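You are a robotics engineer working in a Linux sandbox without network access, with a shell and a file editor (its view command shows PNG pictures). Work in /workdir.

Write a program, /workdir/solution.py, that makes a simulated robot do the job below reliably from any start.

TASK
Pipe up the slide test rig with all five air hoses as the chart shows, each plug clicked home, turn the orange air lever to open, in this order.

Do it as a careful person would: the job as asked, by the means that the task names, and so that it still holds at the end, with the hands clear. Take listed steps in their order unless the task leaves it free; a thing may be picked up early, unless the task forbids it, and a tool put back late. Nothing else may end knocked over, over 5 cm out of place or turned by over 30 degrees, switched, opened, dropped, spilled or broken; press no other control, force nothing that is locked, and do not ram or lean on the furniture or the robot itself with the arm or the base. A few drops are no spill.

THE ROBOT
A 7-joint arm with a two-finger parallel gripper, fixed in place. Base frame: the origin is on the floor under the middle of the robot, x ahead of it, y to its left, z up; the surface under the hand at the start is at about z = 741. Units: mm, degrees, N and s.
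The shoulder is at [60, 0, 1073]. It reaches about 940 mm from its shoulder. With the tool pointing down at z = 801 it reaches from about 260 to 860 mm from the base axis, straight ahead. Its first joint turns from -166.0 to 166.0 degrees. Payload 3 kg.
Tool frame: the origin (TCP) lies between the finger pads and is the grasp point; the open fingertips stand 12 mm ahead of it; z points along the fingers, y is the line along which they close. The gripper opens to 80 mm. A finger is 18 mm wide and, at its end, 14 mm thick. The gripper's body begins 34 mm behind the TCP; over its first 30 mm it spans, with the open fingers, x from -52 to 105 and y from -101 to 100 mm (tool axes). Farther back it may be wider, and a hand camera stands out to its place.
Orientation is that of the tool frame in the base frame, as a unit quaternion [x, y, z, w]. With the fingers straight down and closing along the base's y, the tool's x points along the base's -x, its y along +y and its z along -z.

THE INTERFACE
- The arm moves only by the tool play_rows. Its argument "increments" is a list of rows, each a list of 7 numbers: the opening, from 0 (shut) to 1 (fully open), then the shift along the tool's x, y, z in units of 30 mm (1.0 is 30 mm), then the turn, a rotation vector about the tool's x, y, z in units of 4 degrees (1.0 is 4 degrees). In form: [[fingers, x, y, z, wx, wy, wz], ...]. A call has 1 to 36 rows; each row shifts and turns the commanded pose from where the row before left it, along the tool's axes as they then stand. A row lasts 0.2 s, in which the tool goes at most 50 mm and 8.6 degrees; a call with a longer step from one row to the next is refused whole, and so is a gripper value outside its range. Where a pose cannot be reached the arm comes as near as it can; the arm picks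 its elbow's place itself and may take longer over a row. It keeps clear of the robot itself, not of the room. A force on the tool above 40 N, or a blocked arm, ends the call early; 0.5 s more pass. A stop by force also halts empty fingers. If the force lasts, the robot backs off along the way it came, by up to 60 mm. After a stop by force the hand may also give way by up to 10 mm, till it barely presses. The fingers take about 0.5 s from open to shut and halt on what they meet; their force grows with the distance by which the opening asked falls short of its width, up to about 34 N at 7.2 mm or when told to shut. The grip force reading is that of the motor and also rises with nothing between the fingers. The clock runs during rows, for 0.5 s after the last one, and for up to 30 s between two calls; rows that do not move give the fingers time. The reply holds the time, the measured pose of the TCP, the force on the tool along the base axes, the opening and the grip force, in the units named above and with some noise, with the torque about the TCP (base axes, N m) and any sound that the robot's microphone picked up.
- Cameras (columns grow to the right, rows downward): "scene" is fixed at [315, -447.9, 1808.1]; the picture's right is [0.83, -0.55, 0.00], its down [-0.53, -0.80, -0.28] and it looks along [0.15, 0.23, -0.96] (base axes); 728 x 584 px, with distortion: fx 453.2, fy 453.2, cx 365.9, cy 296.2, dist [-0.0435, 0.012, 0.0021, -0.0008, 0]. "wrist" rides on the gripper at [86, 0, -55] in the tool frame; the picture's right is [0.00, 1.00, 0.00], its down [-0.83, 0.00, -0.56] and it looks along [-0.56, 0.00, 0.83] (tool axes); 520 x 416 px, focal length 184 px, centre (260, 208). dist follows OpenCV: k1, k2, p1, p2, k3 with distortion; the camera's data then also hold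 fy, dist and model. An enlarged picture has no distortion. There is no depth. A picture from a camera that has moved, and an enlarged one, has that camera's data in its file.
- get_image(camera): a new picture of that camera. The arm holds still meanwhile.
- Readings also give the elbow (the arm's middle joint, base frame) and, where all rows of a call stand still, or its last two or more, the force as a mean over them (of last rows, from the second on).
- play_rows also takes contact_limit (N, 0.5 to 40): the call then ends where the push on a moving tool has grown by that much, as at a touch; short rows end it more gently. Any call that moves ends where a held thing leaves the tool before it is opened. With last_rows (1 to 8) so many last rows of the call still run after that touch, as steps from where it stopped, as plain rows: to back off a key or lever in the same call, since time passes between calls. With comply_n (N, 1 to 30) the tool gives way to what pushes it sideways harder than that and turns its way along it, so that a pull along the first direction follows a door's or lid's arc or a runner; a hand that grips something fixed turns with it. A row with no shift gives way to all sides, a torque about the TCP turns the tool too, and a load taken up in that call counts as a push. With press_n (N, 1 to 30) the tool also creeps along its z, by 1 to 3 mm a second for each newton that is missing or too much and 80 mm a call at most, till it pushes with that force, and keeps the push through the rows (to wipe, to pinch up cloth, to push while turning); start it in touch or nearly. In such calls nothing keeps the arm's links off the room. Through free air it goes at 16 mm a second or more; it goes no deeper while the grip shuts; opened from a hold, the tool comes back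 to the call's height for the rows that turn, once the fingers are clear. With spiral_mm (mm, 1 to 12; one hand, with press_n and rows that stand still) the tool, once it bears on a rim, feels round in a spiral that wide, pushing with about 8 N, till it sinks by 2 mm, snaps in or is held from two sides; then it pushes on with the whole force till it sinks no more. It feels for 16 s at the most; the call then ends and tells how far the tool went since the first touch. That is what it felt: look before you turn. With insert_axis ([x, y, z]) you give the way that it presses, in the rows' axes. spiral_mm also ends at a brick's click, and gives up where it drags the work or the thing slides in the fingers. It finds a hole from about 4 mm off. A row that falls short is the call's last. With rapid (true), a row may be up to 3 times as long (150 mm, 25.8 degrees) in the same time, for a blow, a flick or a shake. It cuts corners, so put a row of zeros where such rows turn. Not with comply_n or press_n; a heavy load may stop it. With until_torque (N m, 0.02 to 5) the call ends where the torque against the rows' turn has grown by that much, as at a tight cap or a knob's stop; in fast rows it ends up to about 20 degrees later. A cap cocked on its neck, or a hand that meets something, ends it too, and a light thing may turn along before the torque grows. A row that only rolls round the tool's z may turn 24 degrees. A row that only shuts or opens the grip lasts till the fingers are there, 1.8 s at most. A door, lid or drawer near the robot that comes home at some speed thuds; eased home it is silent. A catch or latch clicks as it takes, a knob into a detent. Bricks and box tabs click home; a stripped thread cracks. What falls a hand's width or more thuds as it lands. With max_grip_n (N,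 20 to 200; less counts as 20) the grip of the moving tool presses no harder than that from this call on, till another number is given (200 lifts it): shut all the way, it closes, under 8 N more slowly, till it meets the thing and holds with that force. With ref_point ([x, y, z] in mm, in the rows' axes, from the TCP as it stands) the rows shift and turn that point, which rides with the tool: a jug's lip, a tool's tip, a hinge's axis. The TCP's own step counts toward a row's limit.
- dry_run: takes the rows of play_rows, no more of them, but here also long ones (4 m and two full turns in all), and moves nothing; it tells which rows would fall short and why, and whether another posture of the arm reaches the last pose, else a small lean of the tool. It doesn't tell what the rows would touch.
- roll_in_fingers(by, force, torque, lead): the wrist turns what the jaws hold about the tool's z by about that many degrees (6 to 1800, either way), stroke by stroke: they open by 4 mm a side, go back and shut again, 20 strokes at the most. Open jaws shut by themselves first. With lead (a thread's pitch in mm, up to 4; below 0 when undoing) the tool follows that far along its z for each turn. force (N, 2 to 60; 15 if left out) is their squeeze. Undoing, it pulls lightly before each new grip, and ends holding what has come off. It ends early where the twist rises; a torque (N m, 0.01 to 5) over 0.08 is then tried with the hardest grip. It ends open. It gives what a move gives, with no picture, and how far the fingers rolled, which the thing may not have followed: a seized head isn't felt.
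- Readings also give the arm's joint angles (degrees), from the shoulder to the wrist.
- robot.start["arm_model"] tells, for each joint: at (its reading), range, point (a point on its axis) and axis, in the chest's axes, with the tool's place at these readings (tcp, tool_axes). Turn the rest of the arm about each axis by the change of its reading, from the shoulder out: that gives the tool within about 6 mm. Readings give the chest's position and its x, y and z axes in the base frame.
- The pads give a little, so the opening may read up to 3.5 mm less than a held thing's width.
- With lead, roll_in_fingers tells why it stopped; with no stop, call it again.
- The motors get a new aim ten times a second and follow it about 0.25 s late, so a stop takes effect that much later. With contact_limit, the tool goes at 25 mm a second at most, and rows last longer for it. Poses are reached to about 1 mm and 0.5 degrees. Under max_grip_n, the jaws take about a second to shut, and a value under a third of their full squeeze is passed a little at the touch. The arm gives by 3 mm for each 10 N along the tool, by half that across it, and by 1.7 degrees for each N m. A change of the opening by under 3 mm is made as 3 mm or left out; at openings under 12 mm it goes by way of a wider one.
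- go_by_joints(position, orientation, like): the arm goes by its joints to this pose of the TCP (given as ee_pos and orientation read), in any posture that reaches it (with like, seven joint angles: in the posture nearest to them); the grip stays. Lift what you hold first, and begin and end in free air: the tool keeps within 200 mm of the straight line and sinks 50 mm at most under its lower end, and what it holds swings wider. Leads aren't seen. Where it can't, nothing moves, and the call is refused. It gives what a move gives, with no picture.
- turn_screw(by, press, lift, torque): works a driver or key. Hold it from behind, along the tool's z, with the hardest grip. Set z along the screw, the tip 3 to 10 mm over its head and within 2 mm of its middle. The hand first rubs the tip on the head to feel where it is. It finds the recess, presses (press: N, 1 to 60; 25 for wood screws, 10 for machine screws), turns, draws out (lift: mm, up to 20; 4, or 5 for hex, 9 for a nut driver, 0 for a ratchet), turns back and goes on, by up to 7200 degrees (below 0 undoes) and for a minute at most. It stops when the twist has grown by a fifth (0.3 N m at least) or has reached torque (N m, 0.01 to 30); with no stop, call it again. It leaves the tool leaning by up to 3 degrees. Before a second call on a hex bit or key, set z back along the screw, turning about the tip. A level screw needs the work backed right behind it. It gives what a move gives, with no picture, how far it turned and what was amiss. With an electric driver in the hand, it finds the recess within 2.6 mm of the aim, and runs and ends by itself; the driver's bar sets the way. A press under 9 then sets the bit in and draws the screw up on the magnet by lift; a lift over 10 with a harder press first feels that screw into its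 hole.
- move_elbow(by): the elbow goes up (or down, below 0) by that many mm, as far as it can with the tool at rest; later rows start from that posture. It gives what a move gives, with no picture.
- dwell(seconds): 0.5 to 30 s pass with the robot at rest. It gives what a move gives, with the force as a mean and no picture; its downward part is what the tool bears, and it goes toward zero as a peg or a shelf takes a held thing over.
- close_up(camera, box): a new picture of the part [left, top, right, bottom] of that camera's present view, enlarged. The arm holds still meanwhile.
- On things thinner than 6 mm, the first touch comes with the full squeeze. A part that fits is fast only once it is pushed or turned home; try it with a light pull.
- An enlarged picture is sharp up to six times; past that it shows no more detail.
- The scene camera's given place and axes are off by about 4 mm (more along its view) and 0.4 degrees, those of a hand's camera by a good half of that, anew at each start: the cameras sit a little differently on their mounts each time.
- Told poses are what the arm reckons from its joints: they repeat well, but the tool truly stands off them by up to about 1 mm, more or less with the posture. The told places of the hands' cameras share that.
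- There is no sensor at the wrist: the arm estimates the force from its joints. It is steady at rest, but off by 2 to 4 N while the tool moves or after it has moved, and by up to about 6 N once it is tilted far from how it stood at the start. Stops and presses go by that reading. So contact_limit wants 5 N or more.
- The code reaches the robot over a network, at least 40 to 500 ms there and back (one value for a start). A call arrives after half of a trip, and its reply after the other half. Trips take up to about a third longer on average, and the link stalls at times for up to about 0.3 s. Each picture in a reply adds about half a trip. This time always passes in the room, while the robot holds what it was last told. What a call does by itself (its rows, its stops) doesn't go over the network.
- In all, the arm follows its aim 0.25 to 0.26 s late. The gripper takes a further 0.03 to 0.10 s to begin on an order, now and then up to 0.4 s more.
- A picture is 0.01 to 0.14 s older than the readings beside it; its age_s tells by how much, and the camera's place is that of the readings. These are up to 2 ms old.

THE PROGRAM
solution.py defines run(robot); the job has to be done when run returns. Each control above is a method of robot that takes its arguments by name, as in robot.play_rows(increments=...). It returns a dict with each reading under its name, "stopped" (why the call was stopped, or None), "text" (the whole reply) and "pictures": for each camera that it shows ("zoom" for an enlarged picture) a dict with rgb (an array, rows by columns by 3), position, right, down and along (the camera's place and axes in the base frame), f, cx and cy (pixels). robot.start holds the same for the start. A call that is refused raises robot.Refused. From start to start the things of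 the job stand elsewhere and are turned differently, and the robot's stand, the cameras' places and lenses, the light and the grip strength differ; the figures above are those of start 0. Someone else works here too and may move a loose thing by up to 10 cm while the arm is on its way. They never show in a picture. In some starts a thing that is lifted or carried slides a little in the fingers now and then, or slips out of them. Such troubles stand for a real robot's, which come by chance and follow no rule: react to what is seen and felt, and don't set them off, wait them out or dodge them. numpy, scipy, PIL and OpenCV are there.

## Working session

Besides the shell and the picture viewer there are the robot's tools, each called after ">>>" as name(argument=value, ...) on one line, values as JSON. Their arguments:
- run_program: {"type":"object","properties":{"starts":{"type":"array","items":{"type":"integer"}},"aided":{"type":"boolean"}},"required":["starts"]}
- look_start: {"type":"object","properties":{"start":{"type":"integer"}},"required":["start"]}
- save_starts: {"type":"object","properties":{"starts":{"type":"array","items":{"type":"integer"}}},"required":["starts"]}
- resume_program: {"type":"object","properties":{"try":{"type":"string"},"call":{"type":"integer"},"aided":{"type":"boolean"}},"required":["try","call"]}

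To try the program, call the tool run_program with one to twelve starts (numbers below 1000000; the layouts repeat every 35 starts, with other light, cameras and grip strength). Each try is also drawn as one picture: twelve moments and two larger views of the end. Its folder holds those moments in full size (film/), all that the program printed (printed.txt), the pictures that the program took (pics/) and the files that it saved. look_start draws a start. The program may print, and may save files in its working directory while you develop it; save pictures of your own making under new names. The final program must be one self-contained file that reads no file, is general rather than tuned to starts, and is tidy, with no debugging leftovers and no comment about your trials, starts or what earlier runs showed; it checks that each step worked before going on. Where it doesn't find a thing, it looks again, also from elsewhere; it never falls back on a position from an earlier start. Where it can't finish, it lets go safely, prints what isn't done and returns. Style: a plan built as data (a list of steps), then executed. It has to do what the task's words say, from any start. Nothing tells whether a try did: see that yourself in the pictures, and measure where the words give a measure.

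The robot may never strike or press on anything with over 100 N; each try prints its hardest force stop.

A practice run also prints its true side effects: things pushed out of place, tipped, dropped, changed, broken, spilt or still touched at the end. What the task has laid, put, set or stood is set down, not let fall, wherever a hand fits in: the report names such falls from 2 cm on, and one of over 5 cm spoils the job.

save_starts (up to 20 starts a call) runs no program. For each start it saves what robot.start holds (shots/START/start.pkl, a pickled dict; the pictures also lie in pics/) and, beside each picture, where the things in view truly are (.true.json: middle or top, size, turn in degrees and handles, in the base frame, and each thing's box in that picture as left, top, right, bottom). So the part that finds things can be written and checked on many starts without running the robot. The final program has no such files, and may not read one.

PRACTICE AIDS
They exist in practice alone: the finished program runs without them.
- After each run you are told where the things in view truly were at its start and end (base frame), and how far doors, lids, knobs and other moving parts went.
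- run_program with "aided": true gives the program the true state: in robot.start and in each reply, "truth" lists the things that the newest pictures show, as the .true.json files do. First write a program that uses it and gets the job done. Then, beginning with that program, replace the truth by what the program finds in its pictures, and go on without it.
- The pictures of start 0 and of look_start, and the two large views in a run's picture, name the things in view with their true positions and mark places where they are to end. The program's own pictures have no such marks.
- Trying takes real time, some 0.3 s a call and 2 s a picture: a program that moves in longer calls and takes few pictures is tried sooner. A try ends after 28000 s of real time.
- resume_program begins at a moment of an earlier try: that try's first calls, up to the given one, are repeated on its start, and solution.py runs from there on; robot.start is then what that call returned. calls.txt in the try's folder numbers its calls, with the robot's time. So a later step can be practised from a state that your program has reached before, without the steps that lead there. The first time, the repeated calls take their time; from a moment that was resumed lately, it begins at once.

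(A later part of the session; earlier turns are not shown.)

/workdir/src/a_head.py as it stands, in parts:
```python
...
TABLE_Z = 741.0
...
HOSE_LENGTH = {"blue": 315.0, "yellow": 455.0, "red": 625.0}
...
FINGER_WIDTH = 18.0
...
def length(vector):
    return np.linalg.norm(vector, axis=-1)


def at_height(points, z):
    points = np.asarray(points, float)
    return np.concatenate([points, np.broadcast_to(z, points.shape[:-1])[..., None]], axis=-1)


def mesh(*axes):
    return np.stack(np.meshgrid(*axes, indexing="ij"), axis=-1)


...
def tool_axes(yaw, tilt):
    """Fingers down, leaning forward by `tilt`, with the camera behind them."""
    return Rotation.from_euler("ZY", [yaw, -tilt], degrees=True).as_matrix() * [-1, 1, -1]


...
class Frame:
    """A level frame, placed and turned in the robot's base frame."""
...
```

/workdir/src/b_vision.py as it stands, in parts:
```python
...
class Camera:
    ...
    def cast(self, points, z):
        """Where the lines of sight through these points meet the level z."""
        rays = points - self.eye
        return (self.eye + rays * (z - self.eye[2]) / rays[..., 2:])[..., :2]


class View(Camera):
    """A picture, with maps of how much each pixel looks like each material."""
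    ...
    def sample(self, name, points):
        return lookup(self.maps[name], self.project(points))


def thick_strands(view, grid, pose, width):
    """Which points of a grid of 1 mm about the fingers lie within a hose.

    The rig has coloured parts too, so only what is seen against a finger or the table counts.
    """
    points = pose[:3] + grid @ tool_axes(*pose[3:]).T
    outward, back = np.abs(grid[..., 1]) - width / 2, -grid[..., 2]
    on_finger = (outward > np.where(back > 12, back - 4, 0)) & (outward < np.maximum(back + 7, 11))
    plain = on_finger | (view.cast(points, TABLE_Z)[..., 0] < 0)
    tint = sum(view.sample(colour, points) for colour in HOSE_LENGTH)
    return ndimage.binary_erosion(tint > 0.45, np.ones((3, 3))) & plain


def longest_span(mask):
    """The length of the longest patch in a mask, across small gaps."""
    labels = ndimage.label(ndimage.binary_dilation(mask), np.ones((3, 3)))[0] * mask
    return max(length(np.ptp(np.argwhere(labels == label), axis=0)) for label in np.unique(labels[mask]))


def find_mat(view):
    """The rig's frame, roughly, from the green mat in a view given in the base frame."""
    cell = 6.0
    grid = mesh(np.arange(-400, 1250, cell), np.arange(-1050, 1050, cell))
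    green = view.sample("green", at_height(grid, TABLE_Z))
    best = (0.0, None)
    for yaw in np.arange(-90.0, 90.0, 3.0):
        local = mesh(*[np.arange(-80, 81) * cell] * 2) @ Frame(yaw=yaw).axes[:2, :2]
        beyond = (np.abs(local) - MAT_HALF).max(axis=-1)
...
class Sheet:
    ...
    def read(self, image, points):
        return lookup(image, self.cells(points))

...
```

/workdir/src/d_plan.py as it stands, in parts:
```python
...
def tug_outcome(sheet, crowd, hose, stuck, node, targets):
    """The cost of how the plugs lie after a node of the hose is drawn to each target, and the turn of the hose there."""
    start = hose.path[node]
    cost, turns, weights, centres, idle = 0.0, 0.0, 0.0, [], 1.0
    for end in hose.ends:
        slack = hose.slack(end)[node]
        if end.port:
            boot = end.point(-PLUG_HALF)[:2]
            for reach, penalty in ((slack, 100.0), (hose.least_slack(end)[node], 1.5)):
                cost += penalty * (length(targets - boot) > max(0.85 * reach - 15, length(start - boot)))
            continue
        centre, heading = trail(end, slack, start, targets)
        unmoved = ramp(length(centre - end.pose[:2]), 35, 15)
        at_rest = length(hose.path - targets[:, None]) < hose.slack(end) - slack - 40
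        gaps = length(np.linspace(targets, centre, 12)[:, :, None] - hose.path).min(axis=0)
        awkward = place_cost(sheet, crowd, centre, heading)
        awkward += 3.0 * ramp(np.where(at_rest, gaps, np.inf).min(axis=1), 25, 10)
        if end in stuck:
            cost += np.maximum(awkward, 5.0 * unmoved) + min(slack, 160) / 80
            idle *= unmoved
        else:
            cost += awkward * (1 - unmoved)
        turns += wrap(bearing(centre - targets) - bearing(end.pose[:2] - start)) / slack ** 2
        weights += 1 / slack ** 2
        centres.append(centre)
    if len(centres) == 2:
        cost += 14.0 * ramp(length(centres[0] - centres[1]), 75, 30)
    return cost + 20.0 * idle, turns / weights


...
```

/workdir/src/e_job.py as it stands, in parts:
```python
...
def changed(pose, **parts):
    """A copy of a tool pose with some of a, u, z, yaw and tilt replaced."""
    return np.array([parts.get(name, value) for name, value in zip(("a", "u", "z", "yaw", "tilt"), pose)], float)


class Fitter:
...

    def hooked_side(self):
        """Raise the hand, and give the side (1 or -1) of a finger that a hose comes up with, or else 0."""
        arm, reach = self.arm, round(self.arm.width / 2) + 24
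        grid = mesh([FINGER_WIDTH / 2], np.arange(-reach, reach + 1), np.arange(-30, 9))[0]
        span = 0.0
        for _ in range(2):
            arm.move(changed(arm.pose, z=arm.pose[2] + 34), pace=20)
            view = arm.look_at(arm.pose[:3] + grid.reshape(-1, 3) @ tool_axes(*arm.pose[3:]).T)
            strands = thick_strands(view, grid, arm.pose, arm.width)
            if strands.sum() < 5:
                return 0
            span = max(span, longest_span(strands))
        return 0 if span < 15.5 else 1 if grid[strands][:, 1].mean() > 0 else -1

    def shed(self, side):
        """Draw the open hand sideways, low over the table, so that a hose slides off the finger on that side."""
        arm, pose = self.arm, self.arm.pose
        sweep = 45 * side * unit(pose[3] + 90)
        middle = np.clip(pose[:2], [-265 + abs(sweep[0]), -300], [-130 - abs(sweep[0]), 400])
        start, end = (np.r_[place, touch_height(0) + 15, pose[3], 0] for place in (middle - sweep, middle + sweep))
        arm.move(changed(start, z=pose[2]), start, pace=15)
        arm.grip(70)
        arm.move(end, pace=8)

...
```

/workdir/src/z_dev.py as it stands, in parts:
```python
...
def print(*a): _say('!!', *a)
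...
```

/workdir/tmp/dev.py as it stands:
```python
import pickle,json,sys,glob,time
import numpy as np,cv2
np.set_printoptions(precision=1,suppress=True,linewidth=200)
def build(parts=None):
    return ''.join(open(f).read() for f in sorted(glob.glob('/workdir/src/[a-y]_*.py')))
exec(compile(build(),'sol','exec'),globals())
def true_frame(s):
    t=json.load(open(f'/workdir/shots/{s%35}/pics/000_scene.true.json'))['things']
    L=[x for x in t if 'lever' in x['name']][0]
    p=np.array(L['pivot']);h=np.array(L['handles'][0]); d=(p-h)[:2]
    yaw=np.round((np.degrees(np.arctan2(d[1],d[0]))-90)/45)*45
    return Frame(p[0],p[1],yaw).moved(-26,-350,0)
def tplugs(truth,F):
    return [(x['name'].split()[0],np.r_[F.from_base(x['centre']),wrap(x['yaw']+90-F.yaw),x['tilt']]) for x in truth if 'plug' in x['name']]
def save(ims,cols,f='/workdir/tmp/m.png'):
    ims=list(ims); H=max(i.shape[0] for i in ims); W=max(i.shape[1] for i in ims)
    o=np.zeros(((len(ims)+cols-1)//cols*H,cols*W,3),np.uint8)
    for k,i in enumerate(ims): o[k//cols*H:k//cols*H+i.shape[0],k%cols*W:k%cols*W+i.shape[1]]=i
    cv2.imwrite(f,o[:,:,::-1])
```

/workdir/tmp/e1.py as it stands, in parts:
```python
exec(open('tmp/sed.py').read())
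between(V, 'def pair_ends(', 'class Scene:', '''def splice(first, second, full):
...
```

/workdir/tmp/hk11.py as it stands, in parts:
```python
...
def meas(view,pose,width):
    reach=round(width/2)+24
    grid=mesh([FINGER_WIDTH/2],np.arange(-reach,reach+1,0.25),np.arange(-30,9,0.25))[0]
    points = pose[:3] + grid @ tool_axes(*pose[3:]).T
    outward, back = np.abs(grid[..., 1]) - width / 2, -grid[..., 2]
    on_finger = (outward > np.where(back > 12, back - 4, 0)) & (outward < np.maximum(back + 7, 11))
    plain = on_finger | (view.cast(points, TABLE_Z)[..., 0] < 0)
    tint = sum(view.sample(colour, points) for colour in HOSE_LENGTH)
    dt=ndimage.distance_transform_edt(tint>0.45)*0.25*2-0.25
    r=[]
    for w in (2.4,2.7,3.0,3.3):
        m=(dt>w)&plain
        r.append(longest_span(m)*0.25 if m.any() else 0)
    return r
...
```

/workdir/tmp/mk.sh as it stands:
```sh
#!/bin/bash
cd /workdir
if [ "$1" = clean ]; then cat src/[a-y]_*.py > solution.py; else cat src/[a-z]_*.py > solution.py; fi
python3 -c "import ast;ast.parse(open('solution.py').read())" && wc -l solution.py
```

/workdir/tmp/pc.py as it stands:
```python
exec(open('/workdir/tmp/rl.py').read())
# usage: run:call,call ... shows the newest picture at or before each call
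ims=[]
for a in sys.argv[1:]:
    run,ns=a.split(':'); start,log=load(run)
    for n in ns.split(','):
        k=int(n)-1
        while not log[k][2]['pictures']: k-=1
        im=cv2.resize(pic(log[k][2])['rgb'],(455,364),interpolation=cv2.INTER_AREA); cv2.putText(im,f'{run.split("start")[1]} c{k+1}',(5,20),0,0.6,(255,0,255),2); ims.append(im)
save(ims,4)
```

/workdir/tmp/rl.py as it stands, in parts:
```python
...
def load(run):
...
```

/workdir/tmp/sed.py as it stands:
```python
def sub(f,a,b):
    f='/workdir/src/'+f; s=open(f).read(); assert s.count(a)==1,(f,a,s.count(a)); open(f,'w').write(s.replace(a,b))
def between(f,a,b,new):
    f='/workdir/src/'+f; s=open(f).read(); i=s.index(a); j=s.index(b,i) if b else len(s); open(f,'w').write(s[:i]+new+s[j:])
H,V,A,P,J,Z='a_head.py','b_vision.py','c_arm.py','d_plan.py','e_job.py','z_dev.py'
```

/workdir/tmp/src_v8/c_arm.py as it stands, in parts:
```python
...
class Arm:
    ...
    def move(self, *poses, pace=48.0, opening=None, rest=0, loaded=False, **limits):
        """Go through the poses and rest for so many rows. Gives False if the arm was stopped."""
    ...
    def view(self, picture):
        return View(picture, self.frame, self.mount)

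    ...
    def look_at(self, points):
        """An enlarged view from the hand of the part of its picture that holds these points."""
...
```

View /workdir/tmp/m.png

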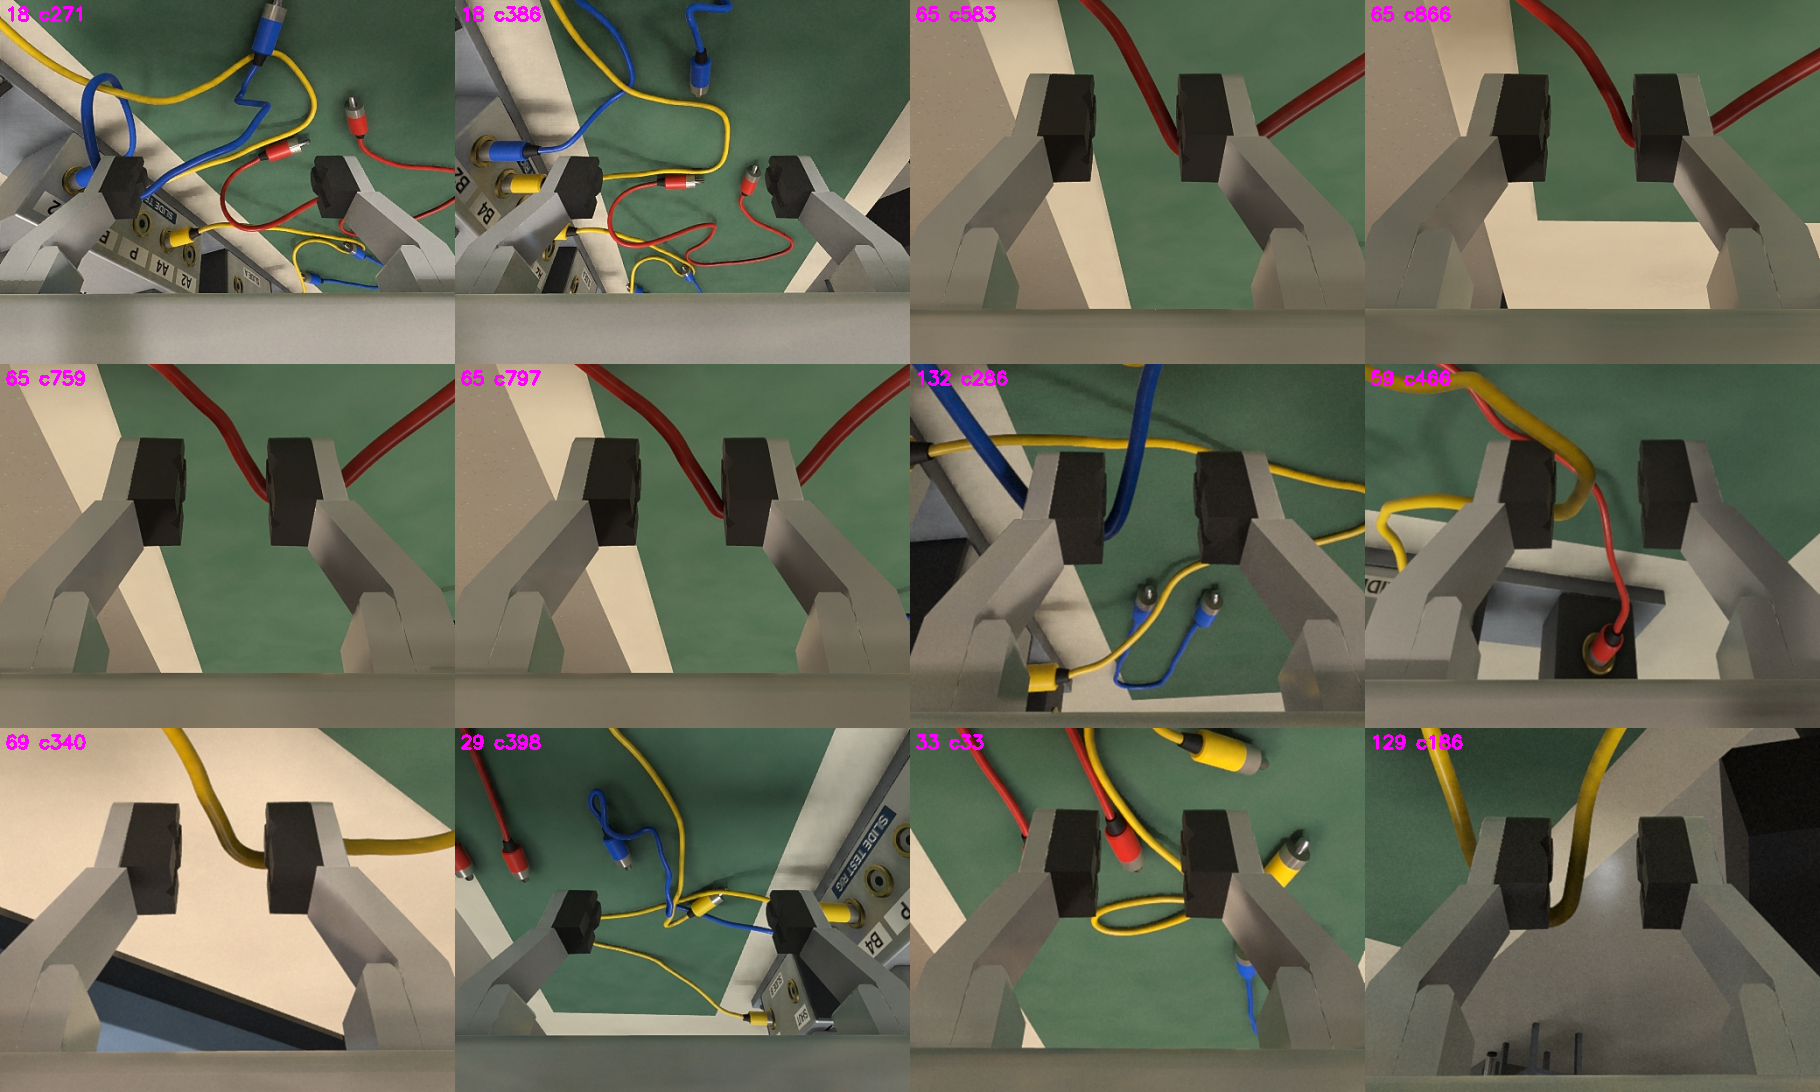

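```bash
cd /workdir; sed -i 's/np.arange(-30,9,0.25)/np.arange(-30,27,0.25)/; s/(2.4,2.7,3.0,3.3)/(2.1,2.4,2.7,3.0)/; s/(outward < np.maximum(back + 7, 11))/(outward < np.maximum(back + 7, 11)) \& (back > -12)/; s/\[:62\]/[:70]/' tmp/hk11.py; python3 tmp/hk11.py | awk '{print NR, $0}' | tail -52
```

```text
19 040_start94 924 1 [40 40 40 34] [40 39 39 35] z 828 
20 044_start129 247 1 [38 37 37 36] [39 39 38 38] z 828 
21 044_start124 218 1 [35 34 34 32] [42 38 37 36] z 828 
22 034_start28 125 0 [22 10 10  2] [37 37 27 21] z 828 
23 044_start132 286 0 [37 35 33 26] [37 37 32 16] z 826 pop
24 040_start65 797 0 [47 47 46 42] [37 36 36 34] z 827 pop
25 040_start65 583 0 [43 42 42 37] [37 36 34 24] z 827 
26 040_start65 866 0 [41 40 39 32] [38 36 36 28] z 832 
27 034_start31 84 0 [15 15 14 13] [36 36 36 28] z 824 
28 034_start19 325 1 [32 31 31 28] [36 36 35 34] z 829 
29 040_start65 545 0 [39 38 37 36] [36 36 35 34] z 828 
30 034_start7 134 0 [29 26 17 13] [36 36 35 35] z 828 
31 040_start65 626 1 [46 46 45 43] [36 35 35 35] z 827 
32 031_start23 93 0 [45  9  8  8] [55 35 19 11] z 838 
33 034_start30 200 0 [41 41 41 36] [35 35 35 35] z 827 
34 040_start94 441 0 [18 14 14  7] [38 35 34 34] z 828 
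35 040_start65 759 0 [43 42 42 36] [36 35 34 28] z 827 
36 034_start30 81 0 [42 39 21 13] [40 35 30 16] z 828 
37 032_start29 221 0 [19 19 19 11] [35 34 28 11] z 825 
38 040_start89 352 1 [39 39 39 38] [35 34 34 34] z 828 
39 040_start66 84 0 [15 15 15  9] [34 34 33 27] z 824 
40 034_start30 33 1 [20 19 17 16] [56 34 30 26] z 828 
41 044_start132 404 0 [28 27 25 22] [34 33 23 13] z 828 
42 044_start104 33 1 [29 28 26 24] [34 33 16 14] z 828 
43 033_start13 186 0 [26 25 22 21] [34 33 33 13] z 828 
44 032_start33 33 0 [22 19 18 18] [34 33 15 15] z 827 
45 044_start101 121 0 [16 16 15 14] [33 32 32 30] z 824 
46 034_start34 33 0 [19 18 18 15] [33 31 28 14] z 828 
47 032_start33 42 0 [24 19 18 17] [32 31 30 13] z 838 
48 033_start28 68 1 [39 31 24 24] [32 31 30 14] z 828 
49 039_start59 193 0 [23 22 22 21] [31 31 31 20] z 828 
50 033_start19 72 0 [25 24 24 23] [30 30 30 23] z 829 
51 032_start18 264 1 [34 34 30 22] [31 30 29 21] z 828 
52 044_start129 186 0 [41 31 30 26] [35 30 28 23] z 828 
53 032_start29 176 1 [58 31 25 13] [30 29 28 26] z 837 
54 032_start29 273 0 [30 22 20 19] [28 28  9  8] z 828 
55 032_start18 299 0 [49 39 38 35] [32 27  9  9] z 838 
56 039_start59 296 0 [23 21 12 10] [27 27 11 11] z 828 
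57 040_start65 54 0 [19 19 17 13] [28 27 22 18] z 829 
58 032_start18 292 1 [40 40 39 30] [26 26 26 26] z 828 
59 034_start1 109 0 [39 30 30 30] [37 26  2  0] z 825 
60 031_start23 308 0 [15  7  2  1] [28 26 19  2] z 836 
61 032_start18 406 0 [18 18 18 17] [26 25 24 24] z 824 
62 044_start112 143 0 [27 15 14 12] [26 25 16 13] z 828 
63 031_start23 317 0 [31 18  8  2] [25 25 22 14] z 837 
64 033_start18 95 0 [53 53 46 34] [26 24 24 10] z 837 
65 032_start7 163 0 [25 18 17 11] [24 24  9  8] z 829 
66 044_start100 431 0 [40 40 40 32] [33 24 16  9] z 829 
67 034_start30 40 0 [47 46 46 46] [29 24 22 19] z 836 
68 040_start65 640 0 [40 35 27 21] [26 24 12  2] z 838 
69 039_start40 123 0 [22 22 12  0] [24 24 23  7] z 827 
70 033_start8 275 0 [28 21 18 15] [29 23 19 10] z 827 
```

```bash
cd /workdir; python3 tmp/pc.py 034_start28:125 034_start31:84 034_start7:134 031_start23:93 034_start30:200,81 040_start94:441 032_start29:221 044_start132:404 033_start13:186 044_start101:121 034_start34:33
```

```text
(no output)
```

View /workdir/tmp/m.png

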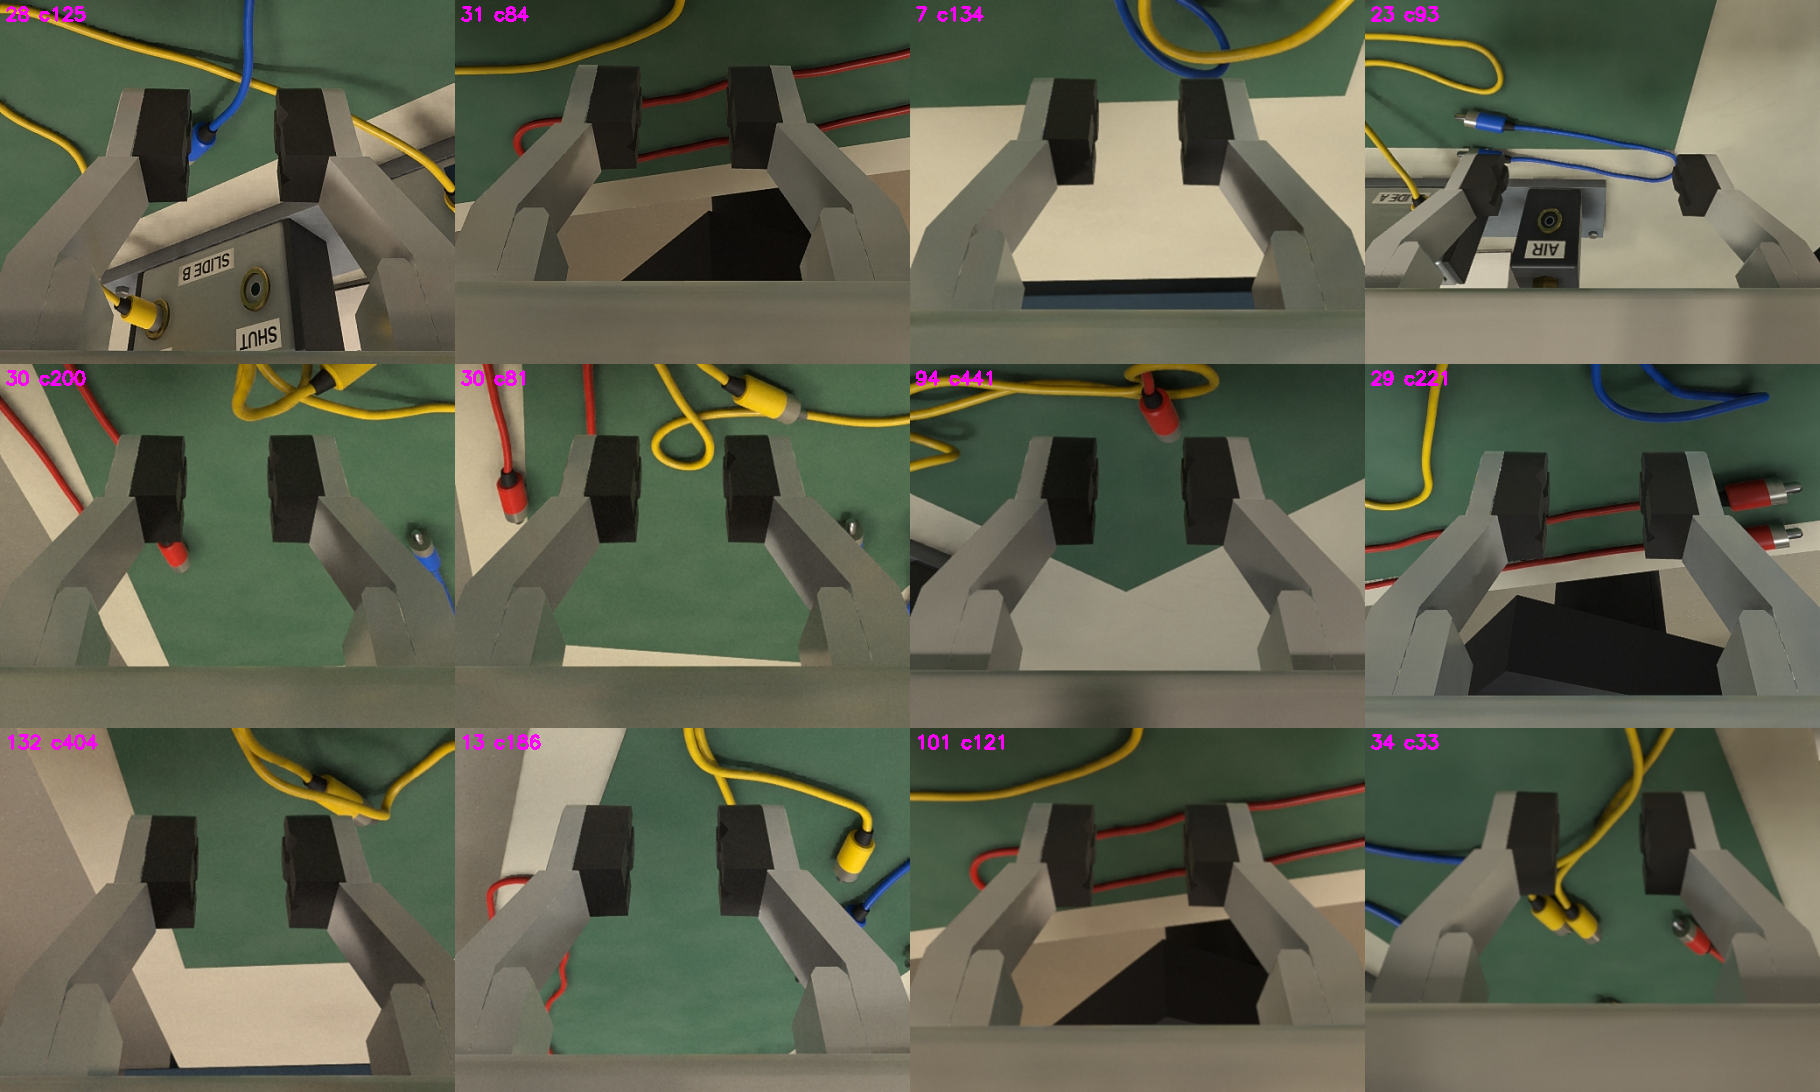

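```bash
cd /workdir; cat > tmp/hk12.py <<'EOF'
exec(open('/workdir/tmp/rl.py').read())
D=pickle.load(open('tmp/hk10.pkl','rb'))
def ridge_points(view,pose,width,R=2.5):
    half = ndimage.distance_transform_edt(sum(view.maps[c] for c in HOSE_LENGTH) > 0.45)
    ridge = (half > 1.5) & (half > cv2.blur(half, (5, 5)) + 0.55)
    pixels = np.argwhere(ridge)[:, ::-1]
    depth = R * view.focal / (half[ridge] - 0.25)
    points = view.eye + depth[:, None] * at_height((pixels - view.centre) / view.focal, 1.0) @ view.axes
    return pixels, points, (points - pose[:3]) @ tool_axes(*pose[3:])
out=[]
for run,fr,mount,rec,later,shed in D:
    rr=[]
    if len(rec)<2: continue
    for c,pose,width,p in rec:
        v=View({**p,'rgb':cv2.imread(p['file'])[:,:,::-1].copy()},Frame(*fr),mount)
        px,pts,loc=ridge_points(v,pose,width)
        rr.append((px,pts,loc,v.cast(pts,TABLE_Z)))
    out.append((run,rec,later,shed,rr))
pickle.dump(out,open('tmp/hk12.pkl','wb'))
for run,rec,later,shed,rr in out:
    if (run,rec[1][0]) in [('044_start100',359),('040_start65',583),('044_start132',286),('034_start31',84),('034_start30',81),('034_start34',33),('044_start129',186)]:
        px,pts,loc,foot=rr[1]
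        print(run,rec[1][0],np.histogram(pts[:,2]-741,np.arange(-30,131,10))[0])
EOF
python3 tmp/hk12.py
```

```text
034_start30 81 [ 89 106 357 131  29  18  31   9  11  13  18  30  42   0   0   0]
034_start31 84 [151 106 155  20   0   0   0   0   0   0   0   0   0   0   0   0]
034_start34 33 [ 71  96 117  87  51  44  49  59  55  65  29  34  38   1   0   0]
040_start65 583 [  1   3   7   2  54 193 135  92  39   7   0   0   0   0   0   0]
044_start100 359 [ 97  67  73 103 138 193 118 140  90  84 184 127 116  60   0   0]
044_start129 186 [ 46  48  27  20  18  19  40 249  92  19   0   0   0   0   0   0]
044_start132 286 [126 197 320  76  51  21 178 370 103  21  14   8  10  19   0   0]
```

```bash
cd /workdir; cat > tmp/hk13.py <<'EOF'
exec(open('/workdir/tmp/rl.py').read())
D=pickle.load(open('tmp/hk10.pkl','rb'))
def meas(view,pose,width):
    reach=round(width/2)+24
    grid=mesh([FINGER_WIDTH/2],np.arange(-reach,reach+1,0.5),np.arange(-30,15,0.5))[0]
    points = pose[:3] + grid @ tool_axes(*pose[3:]).T
    outward, back = np.abs(grid[..., 1]) - width / 2, -grid[..., 2]
    on_finger = (outward > np.where(back > 12, back - 4, 0)) & (outward < np.maximum(back + 7, 11)) & (back>-12)
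    plain = on_finger | (view.cast(points, TABLE_Z)[..., 0] < 0)
    tint = sum(view.sample(colour, points) for colour in HOSE_LENGTH)
    return ndimage.distance_transform_edt(tint>0.45)*plain, outward, back
rows=[]
for run,fr,mount,rec,later,shed in D:
    if len(rec)<2: continue
    rr=[]
    for c,pose,width,p in rec:
        v=View({**p,'rgb':cv2.imread(p['file'])[:,:,::-1].copy()},Frame(*fr),mount)
        rr.append(meas(v,pose,rec[0][2]))
    rows.append((run,rec,later,shed,rr))
pickle.dump(rows,open('tmp/hk13.pkl','wb'))
EOF
python3 tmp/hk13.py; cat > tmp/hk14.py <<'EOF'
exec(open('/workdir/tmp/rl.py').read())
rows=pickle.load(open('tmp/hk13.pkl','rb'))
res=[]
for run,rec,later,shed,rr in rows:
    (a,outward,back),(b,_,_)=rr
    m1,m2=a>2.9,b>2.9
    near=ndimage.distance_transform_edt(~m1)*0.5<4 if m1.any() else m1
    o=m2&near
    res.append((longest_span(o)*0.5 if o.any() else 0,run,rec,shed,longest_span(m1)*.5 if m1.any() else 0,longest_span(m2)*.5 if m2.any() else 0))
res.sort(key=lambda r:-r[0])
ims=[]
for k,(s,run,rec,shed,s1,s2) in enumerate(res[:56]):
    im=cv2.resize(cv2.imread(rec[1][3]['file']),(240,192),interpolation=cv2.INTER_AREA)[:150].copy()
    cv2.putText(im,f'{k} {s:.0f} {s1:.0f} {s2:.0f}'+(' S' if shed else ''),(3,145),0,0.55,(255,0,255),2); ims.append(im)
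cv2.imwrite('tmp/m.png',np.vstack([np.hstack(ims[k:k+8]) for k in range(0,56,8)]))
print([(k,r[1],r[2][1][0],round(r[0])) for k,r in enumerate(res) if r[3] and k>=56])
print([(k,r[1],r[2][1][0],round(r[0])) for k,r in enumerate(res) if (r[1],r[2][1][0]) in [('044_start100',359),('040_start69',340),('044_start129',186),('039_start59',466),('044_start132',286)]])
EOF
python3 tmp/hk14.py
```

```text
[(71, '032_start29', 230, 5), (72, '033_start18', 79, 5), (79, '034_start30', 33, 4)]
[(12, '044_start132', 286, 23), (13, '039_start59', 466, 22), (14, '044_start129', 186, 22), (39, '040_start69', 340, 9), (111, '044_start100', 359, 2)]
```

View /workdir/tmp/m.png

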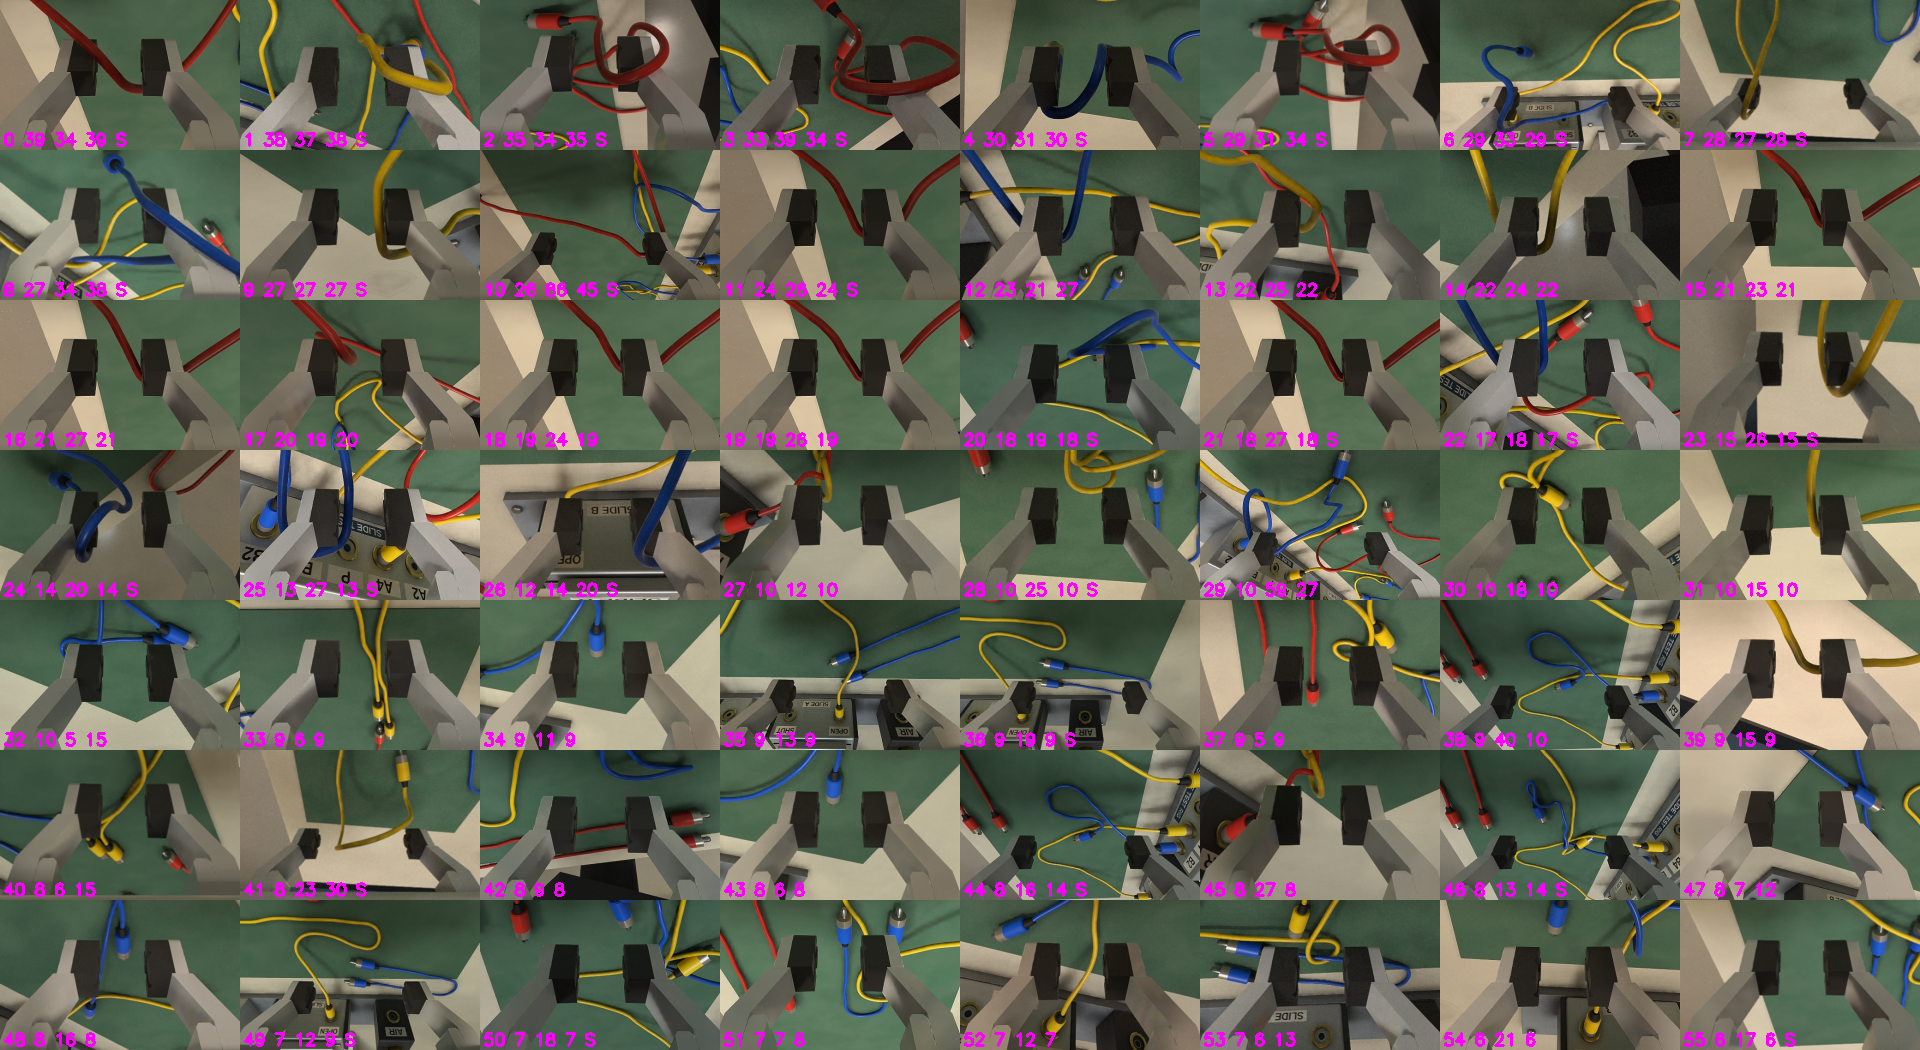

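```bash
cd /workdir; cat >> tmp/hk14.py <<'EOF'
print([(k,r[1],r[2][1][0],round(r[0]),round(r[4]),round(r[5])) for k,r in enumerate(res) if r[5]>15.4 and k>=27])
EOF
python3 tmp/hk14.py | tail -1
python3 - <<'EOF'
exec(open('tmp/sed.py').read())
between(V,'def thick_strands(','def find_mat(','''FINE_CELL = 0.5


def thick_strands(view, grid, pose, width):
    """Which points of a fine grid about the fingers lie deep within a hose.

    The rig has coloured parts too, so only what is seen against a finger or the table counts.
    """
    points = pose[:3] + grid @ tool_axes(*pose[3:]).T
    outward, back = np.abs(grid[..., 1]) - width / 2, -grid[..., 2]
    on_finger = (outward > np.where(back > 12, back - 4, 0)) & (outward < np.maximum(back + 7, 11))
    plain = on_finger | (view.cast(points, TABLE_Z)[..., 0] < 0)
    tint = sum(view.sample(colour, points) for colour in HOSE_LENGTH)
    return (ndimage.distance_transform_edt(tint > 0.45, FINE_CELL) > 1.45) & plain


def longest_span(mask):
    """The length of the longest patch in a mask on the fine grid, across small gaps."""
    labels = ndimage.label(ndimage.binary_dilation(mask), np.ones((3, 3)))[0] * mask
    spans = [length(np.ptp(np.argwhere(labels == label), axis=0)) for label in np.unique(labels[mask])]
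    return FINE_CELL * max(spans, default=0.0)


''')
between(J,'    def hooked_side(','    def shed(','''    def hooked_side(self):
        """Raise the hand, and give the side (1 or -1) of a finger that a hose comes up with, or else 0."""
        arm, reach = self.arm, round(self.arm.width / 2) + 24
        grid = mesh([FINGER_WIDTH / 2], np.arange(-reach, reach + 1, FINE_CELL), np.arange(-30, 15, FINE_CELL))[0]
        looks = []
        for _ in range(2):
            arm.move(changed(arm.pose, z=arm.pose[2] + 34), pace=20)
            view = arm.look_at(arm.pose[:3] + grid.reshape(-1, 3) @ tool_axes(*arm.pose[3:]).T)
            looks.append(thick_strands(view, grid, arm.pose, arm.width))
            if longest_span(looks[-1]) < 11.5:
                return 0
        before, now = looks
        staying = now & (ndimage.distance_transform_edt(~before, FINE_CELL) < 4)
        if longest_span(staying) < 11.5 and longest_span(now) < 16.5:
            return 0
        return 1 if grid[now][:, 1].mean() > 0 else -1

''')
EOF
tmp/mk.sh; awk 'length>120{print FILENAME": "FNR": "length}' src/[a-e]*.py
```

```text
[(29, '032_start18', 271, 10, 59, 27), (41, '044_start104', 47, 8, 23, 30), (102, '033_start21', 78, 2, 11, 16), (160, '032_start18', 386, 0, 12, 19), (225, '039_start55', 169, 0, 18, 16), (278, '044_start132', 404, 0, 14, 18)]
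1800 solution.py
src/d_plan.py: 178: 121
```

```bash
cd /workdir; cat > tmp/hk15.py <<'EOF'
exec(open('/workdir/tmp/rl.py').read())
rows=pickle.load(open('tmp/hk13.pkl','rb'))
def sc(rr,t):
    (a,outward,back),(b,_,_)=rr
    m1,m2=a>t,b>t
    near=ndimage.distance_transform_edt(~m1)*0.5<4 if m1.any() else m1
    return np.round([longest_span(m2&near),longest_span(m1),longest_span(m2)]).astype(int)
res=sorted([(sc(r[4],2.9),sc(r[4],2.7),r[0],r[1][1][0]) for r in rows],key=lambda r:-r[0][0])
for k,r in enumerate(res):
    if k>=24 and (r[1][0]>11 or r[1][2]>16 or r[2:]==('044_start100',359)): print(k,*r)
EOF
python3 tmp/hk15.py
```

```text
24 [14 20 14] [15 20 15] 034_start7 228
25 [13 27 13] [13 27 13] 032_start18 292
26 [12 14 20] [13 14 21] 044_start132 228
27 [10 59 27] [10 59 33] 032_start18 271
29 [10 25 10] [15 31 15] 034_start30 235
30 [10 12 10] [13 13 14] 040_start94 577
40 [ 8 16 14] [ 9 46 22] 032_start29 176
42 [ 8 13 14] [11 14 18] 032_start29 391
45 [ 8  6 15] [ 9  8 17] 034_start34 33
48 [ 8 23 30] [ 9 38 54] 044_start104 47
53 [ 7  6 13] [ 8 24 17] 044_start129 91
77 [ 4 25  8] [15 38 15] 032_start18 299
94 [ 3 13 13] [10 14 20] 032_start29 398
101 [ 2 13 11] [ 4 16 20] 032_start33 33
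108 [ 2 11 16] [ 5 12 17] 033_start21 78
115 [ 2 30  7] [ 5 32 29] 044_start100 359
149 [ 0 12 19] [ 2 16 36] 032_start18 386
219 [ 0 18 16] [ 0 19 21] 039_start55 169
277 [ 0 14 18] [ 0 16 19] 044_start132 404
```

```bash
cd /workdir; python3 - <<'EOF'
exec(open('tmp/sed.py').read())
sub(P,'"""The cost of how the plugs lie after a node of the hose is drawn to each target, and the turn of the hose there."""','"""The cost of how the plugs lie once a node of the hose is drawn to each target, and the hose\'s turn there."""')
EOF
tmp/mk.sh; awk 'length>120{print FILENAME": "FNR": "length}' src/[a-e]*.py; ls runs/044_start100 | head -20; cp -r src tmp/src_v9
```

```text
1800 solution.py
calls.txt
film
film.png
log.pkl
log.txt
pics
printed.txt
solution.py
surveys.png
```

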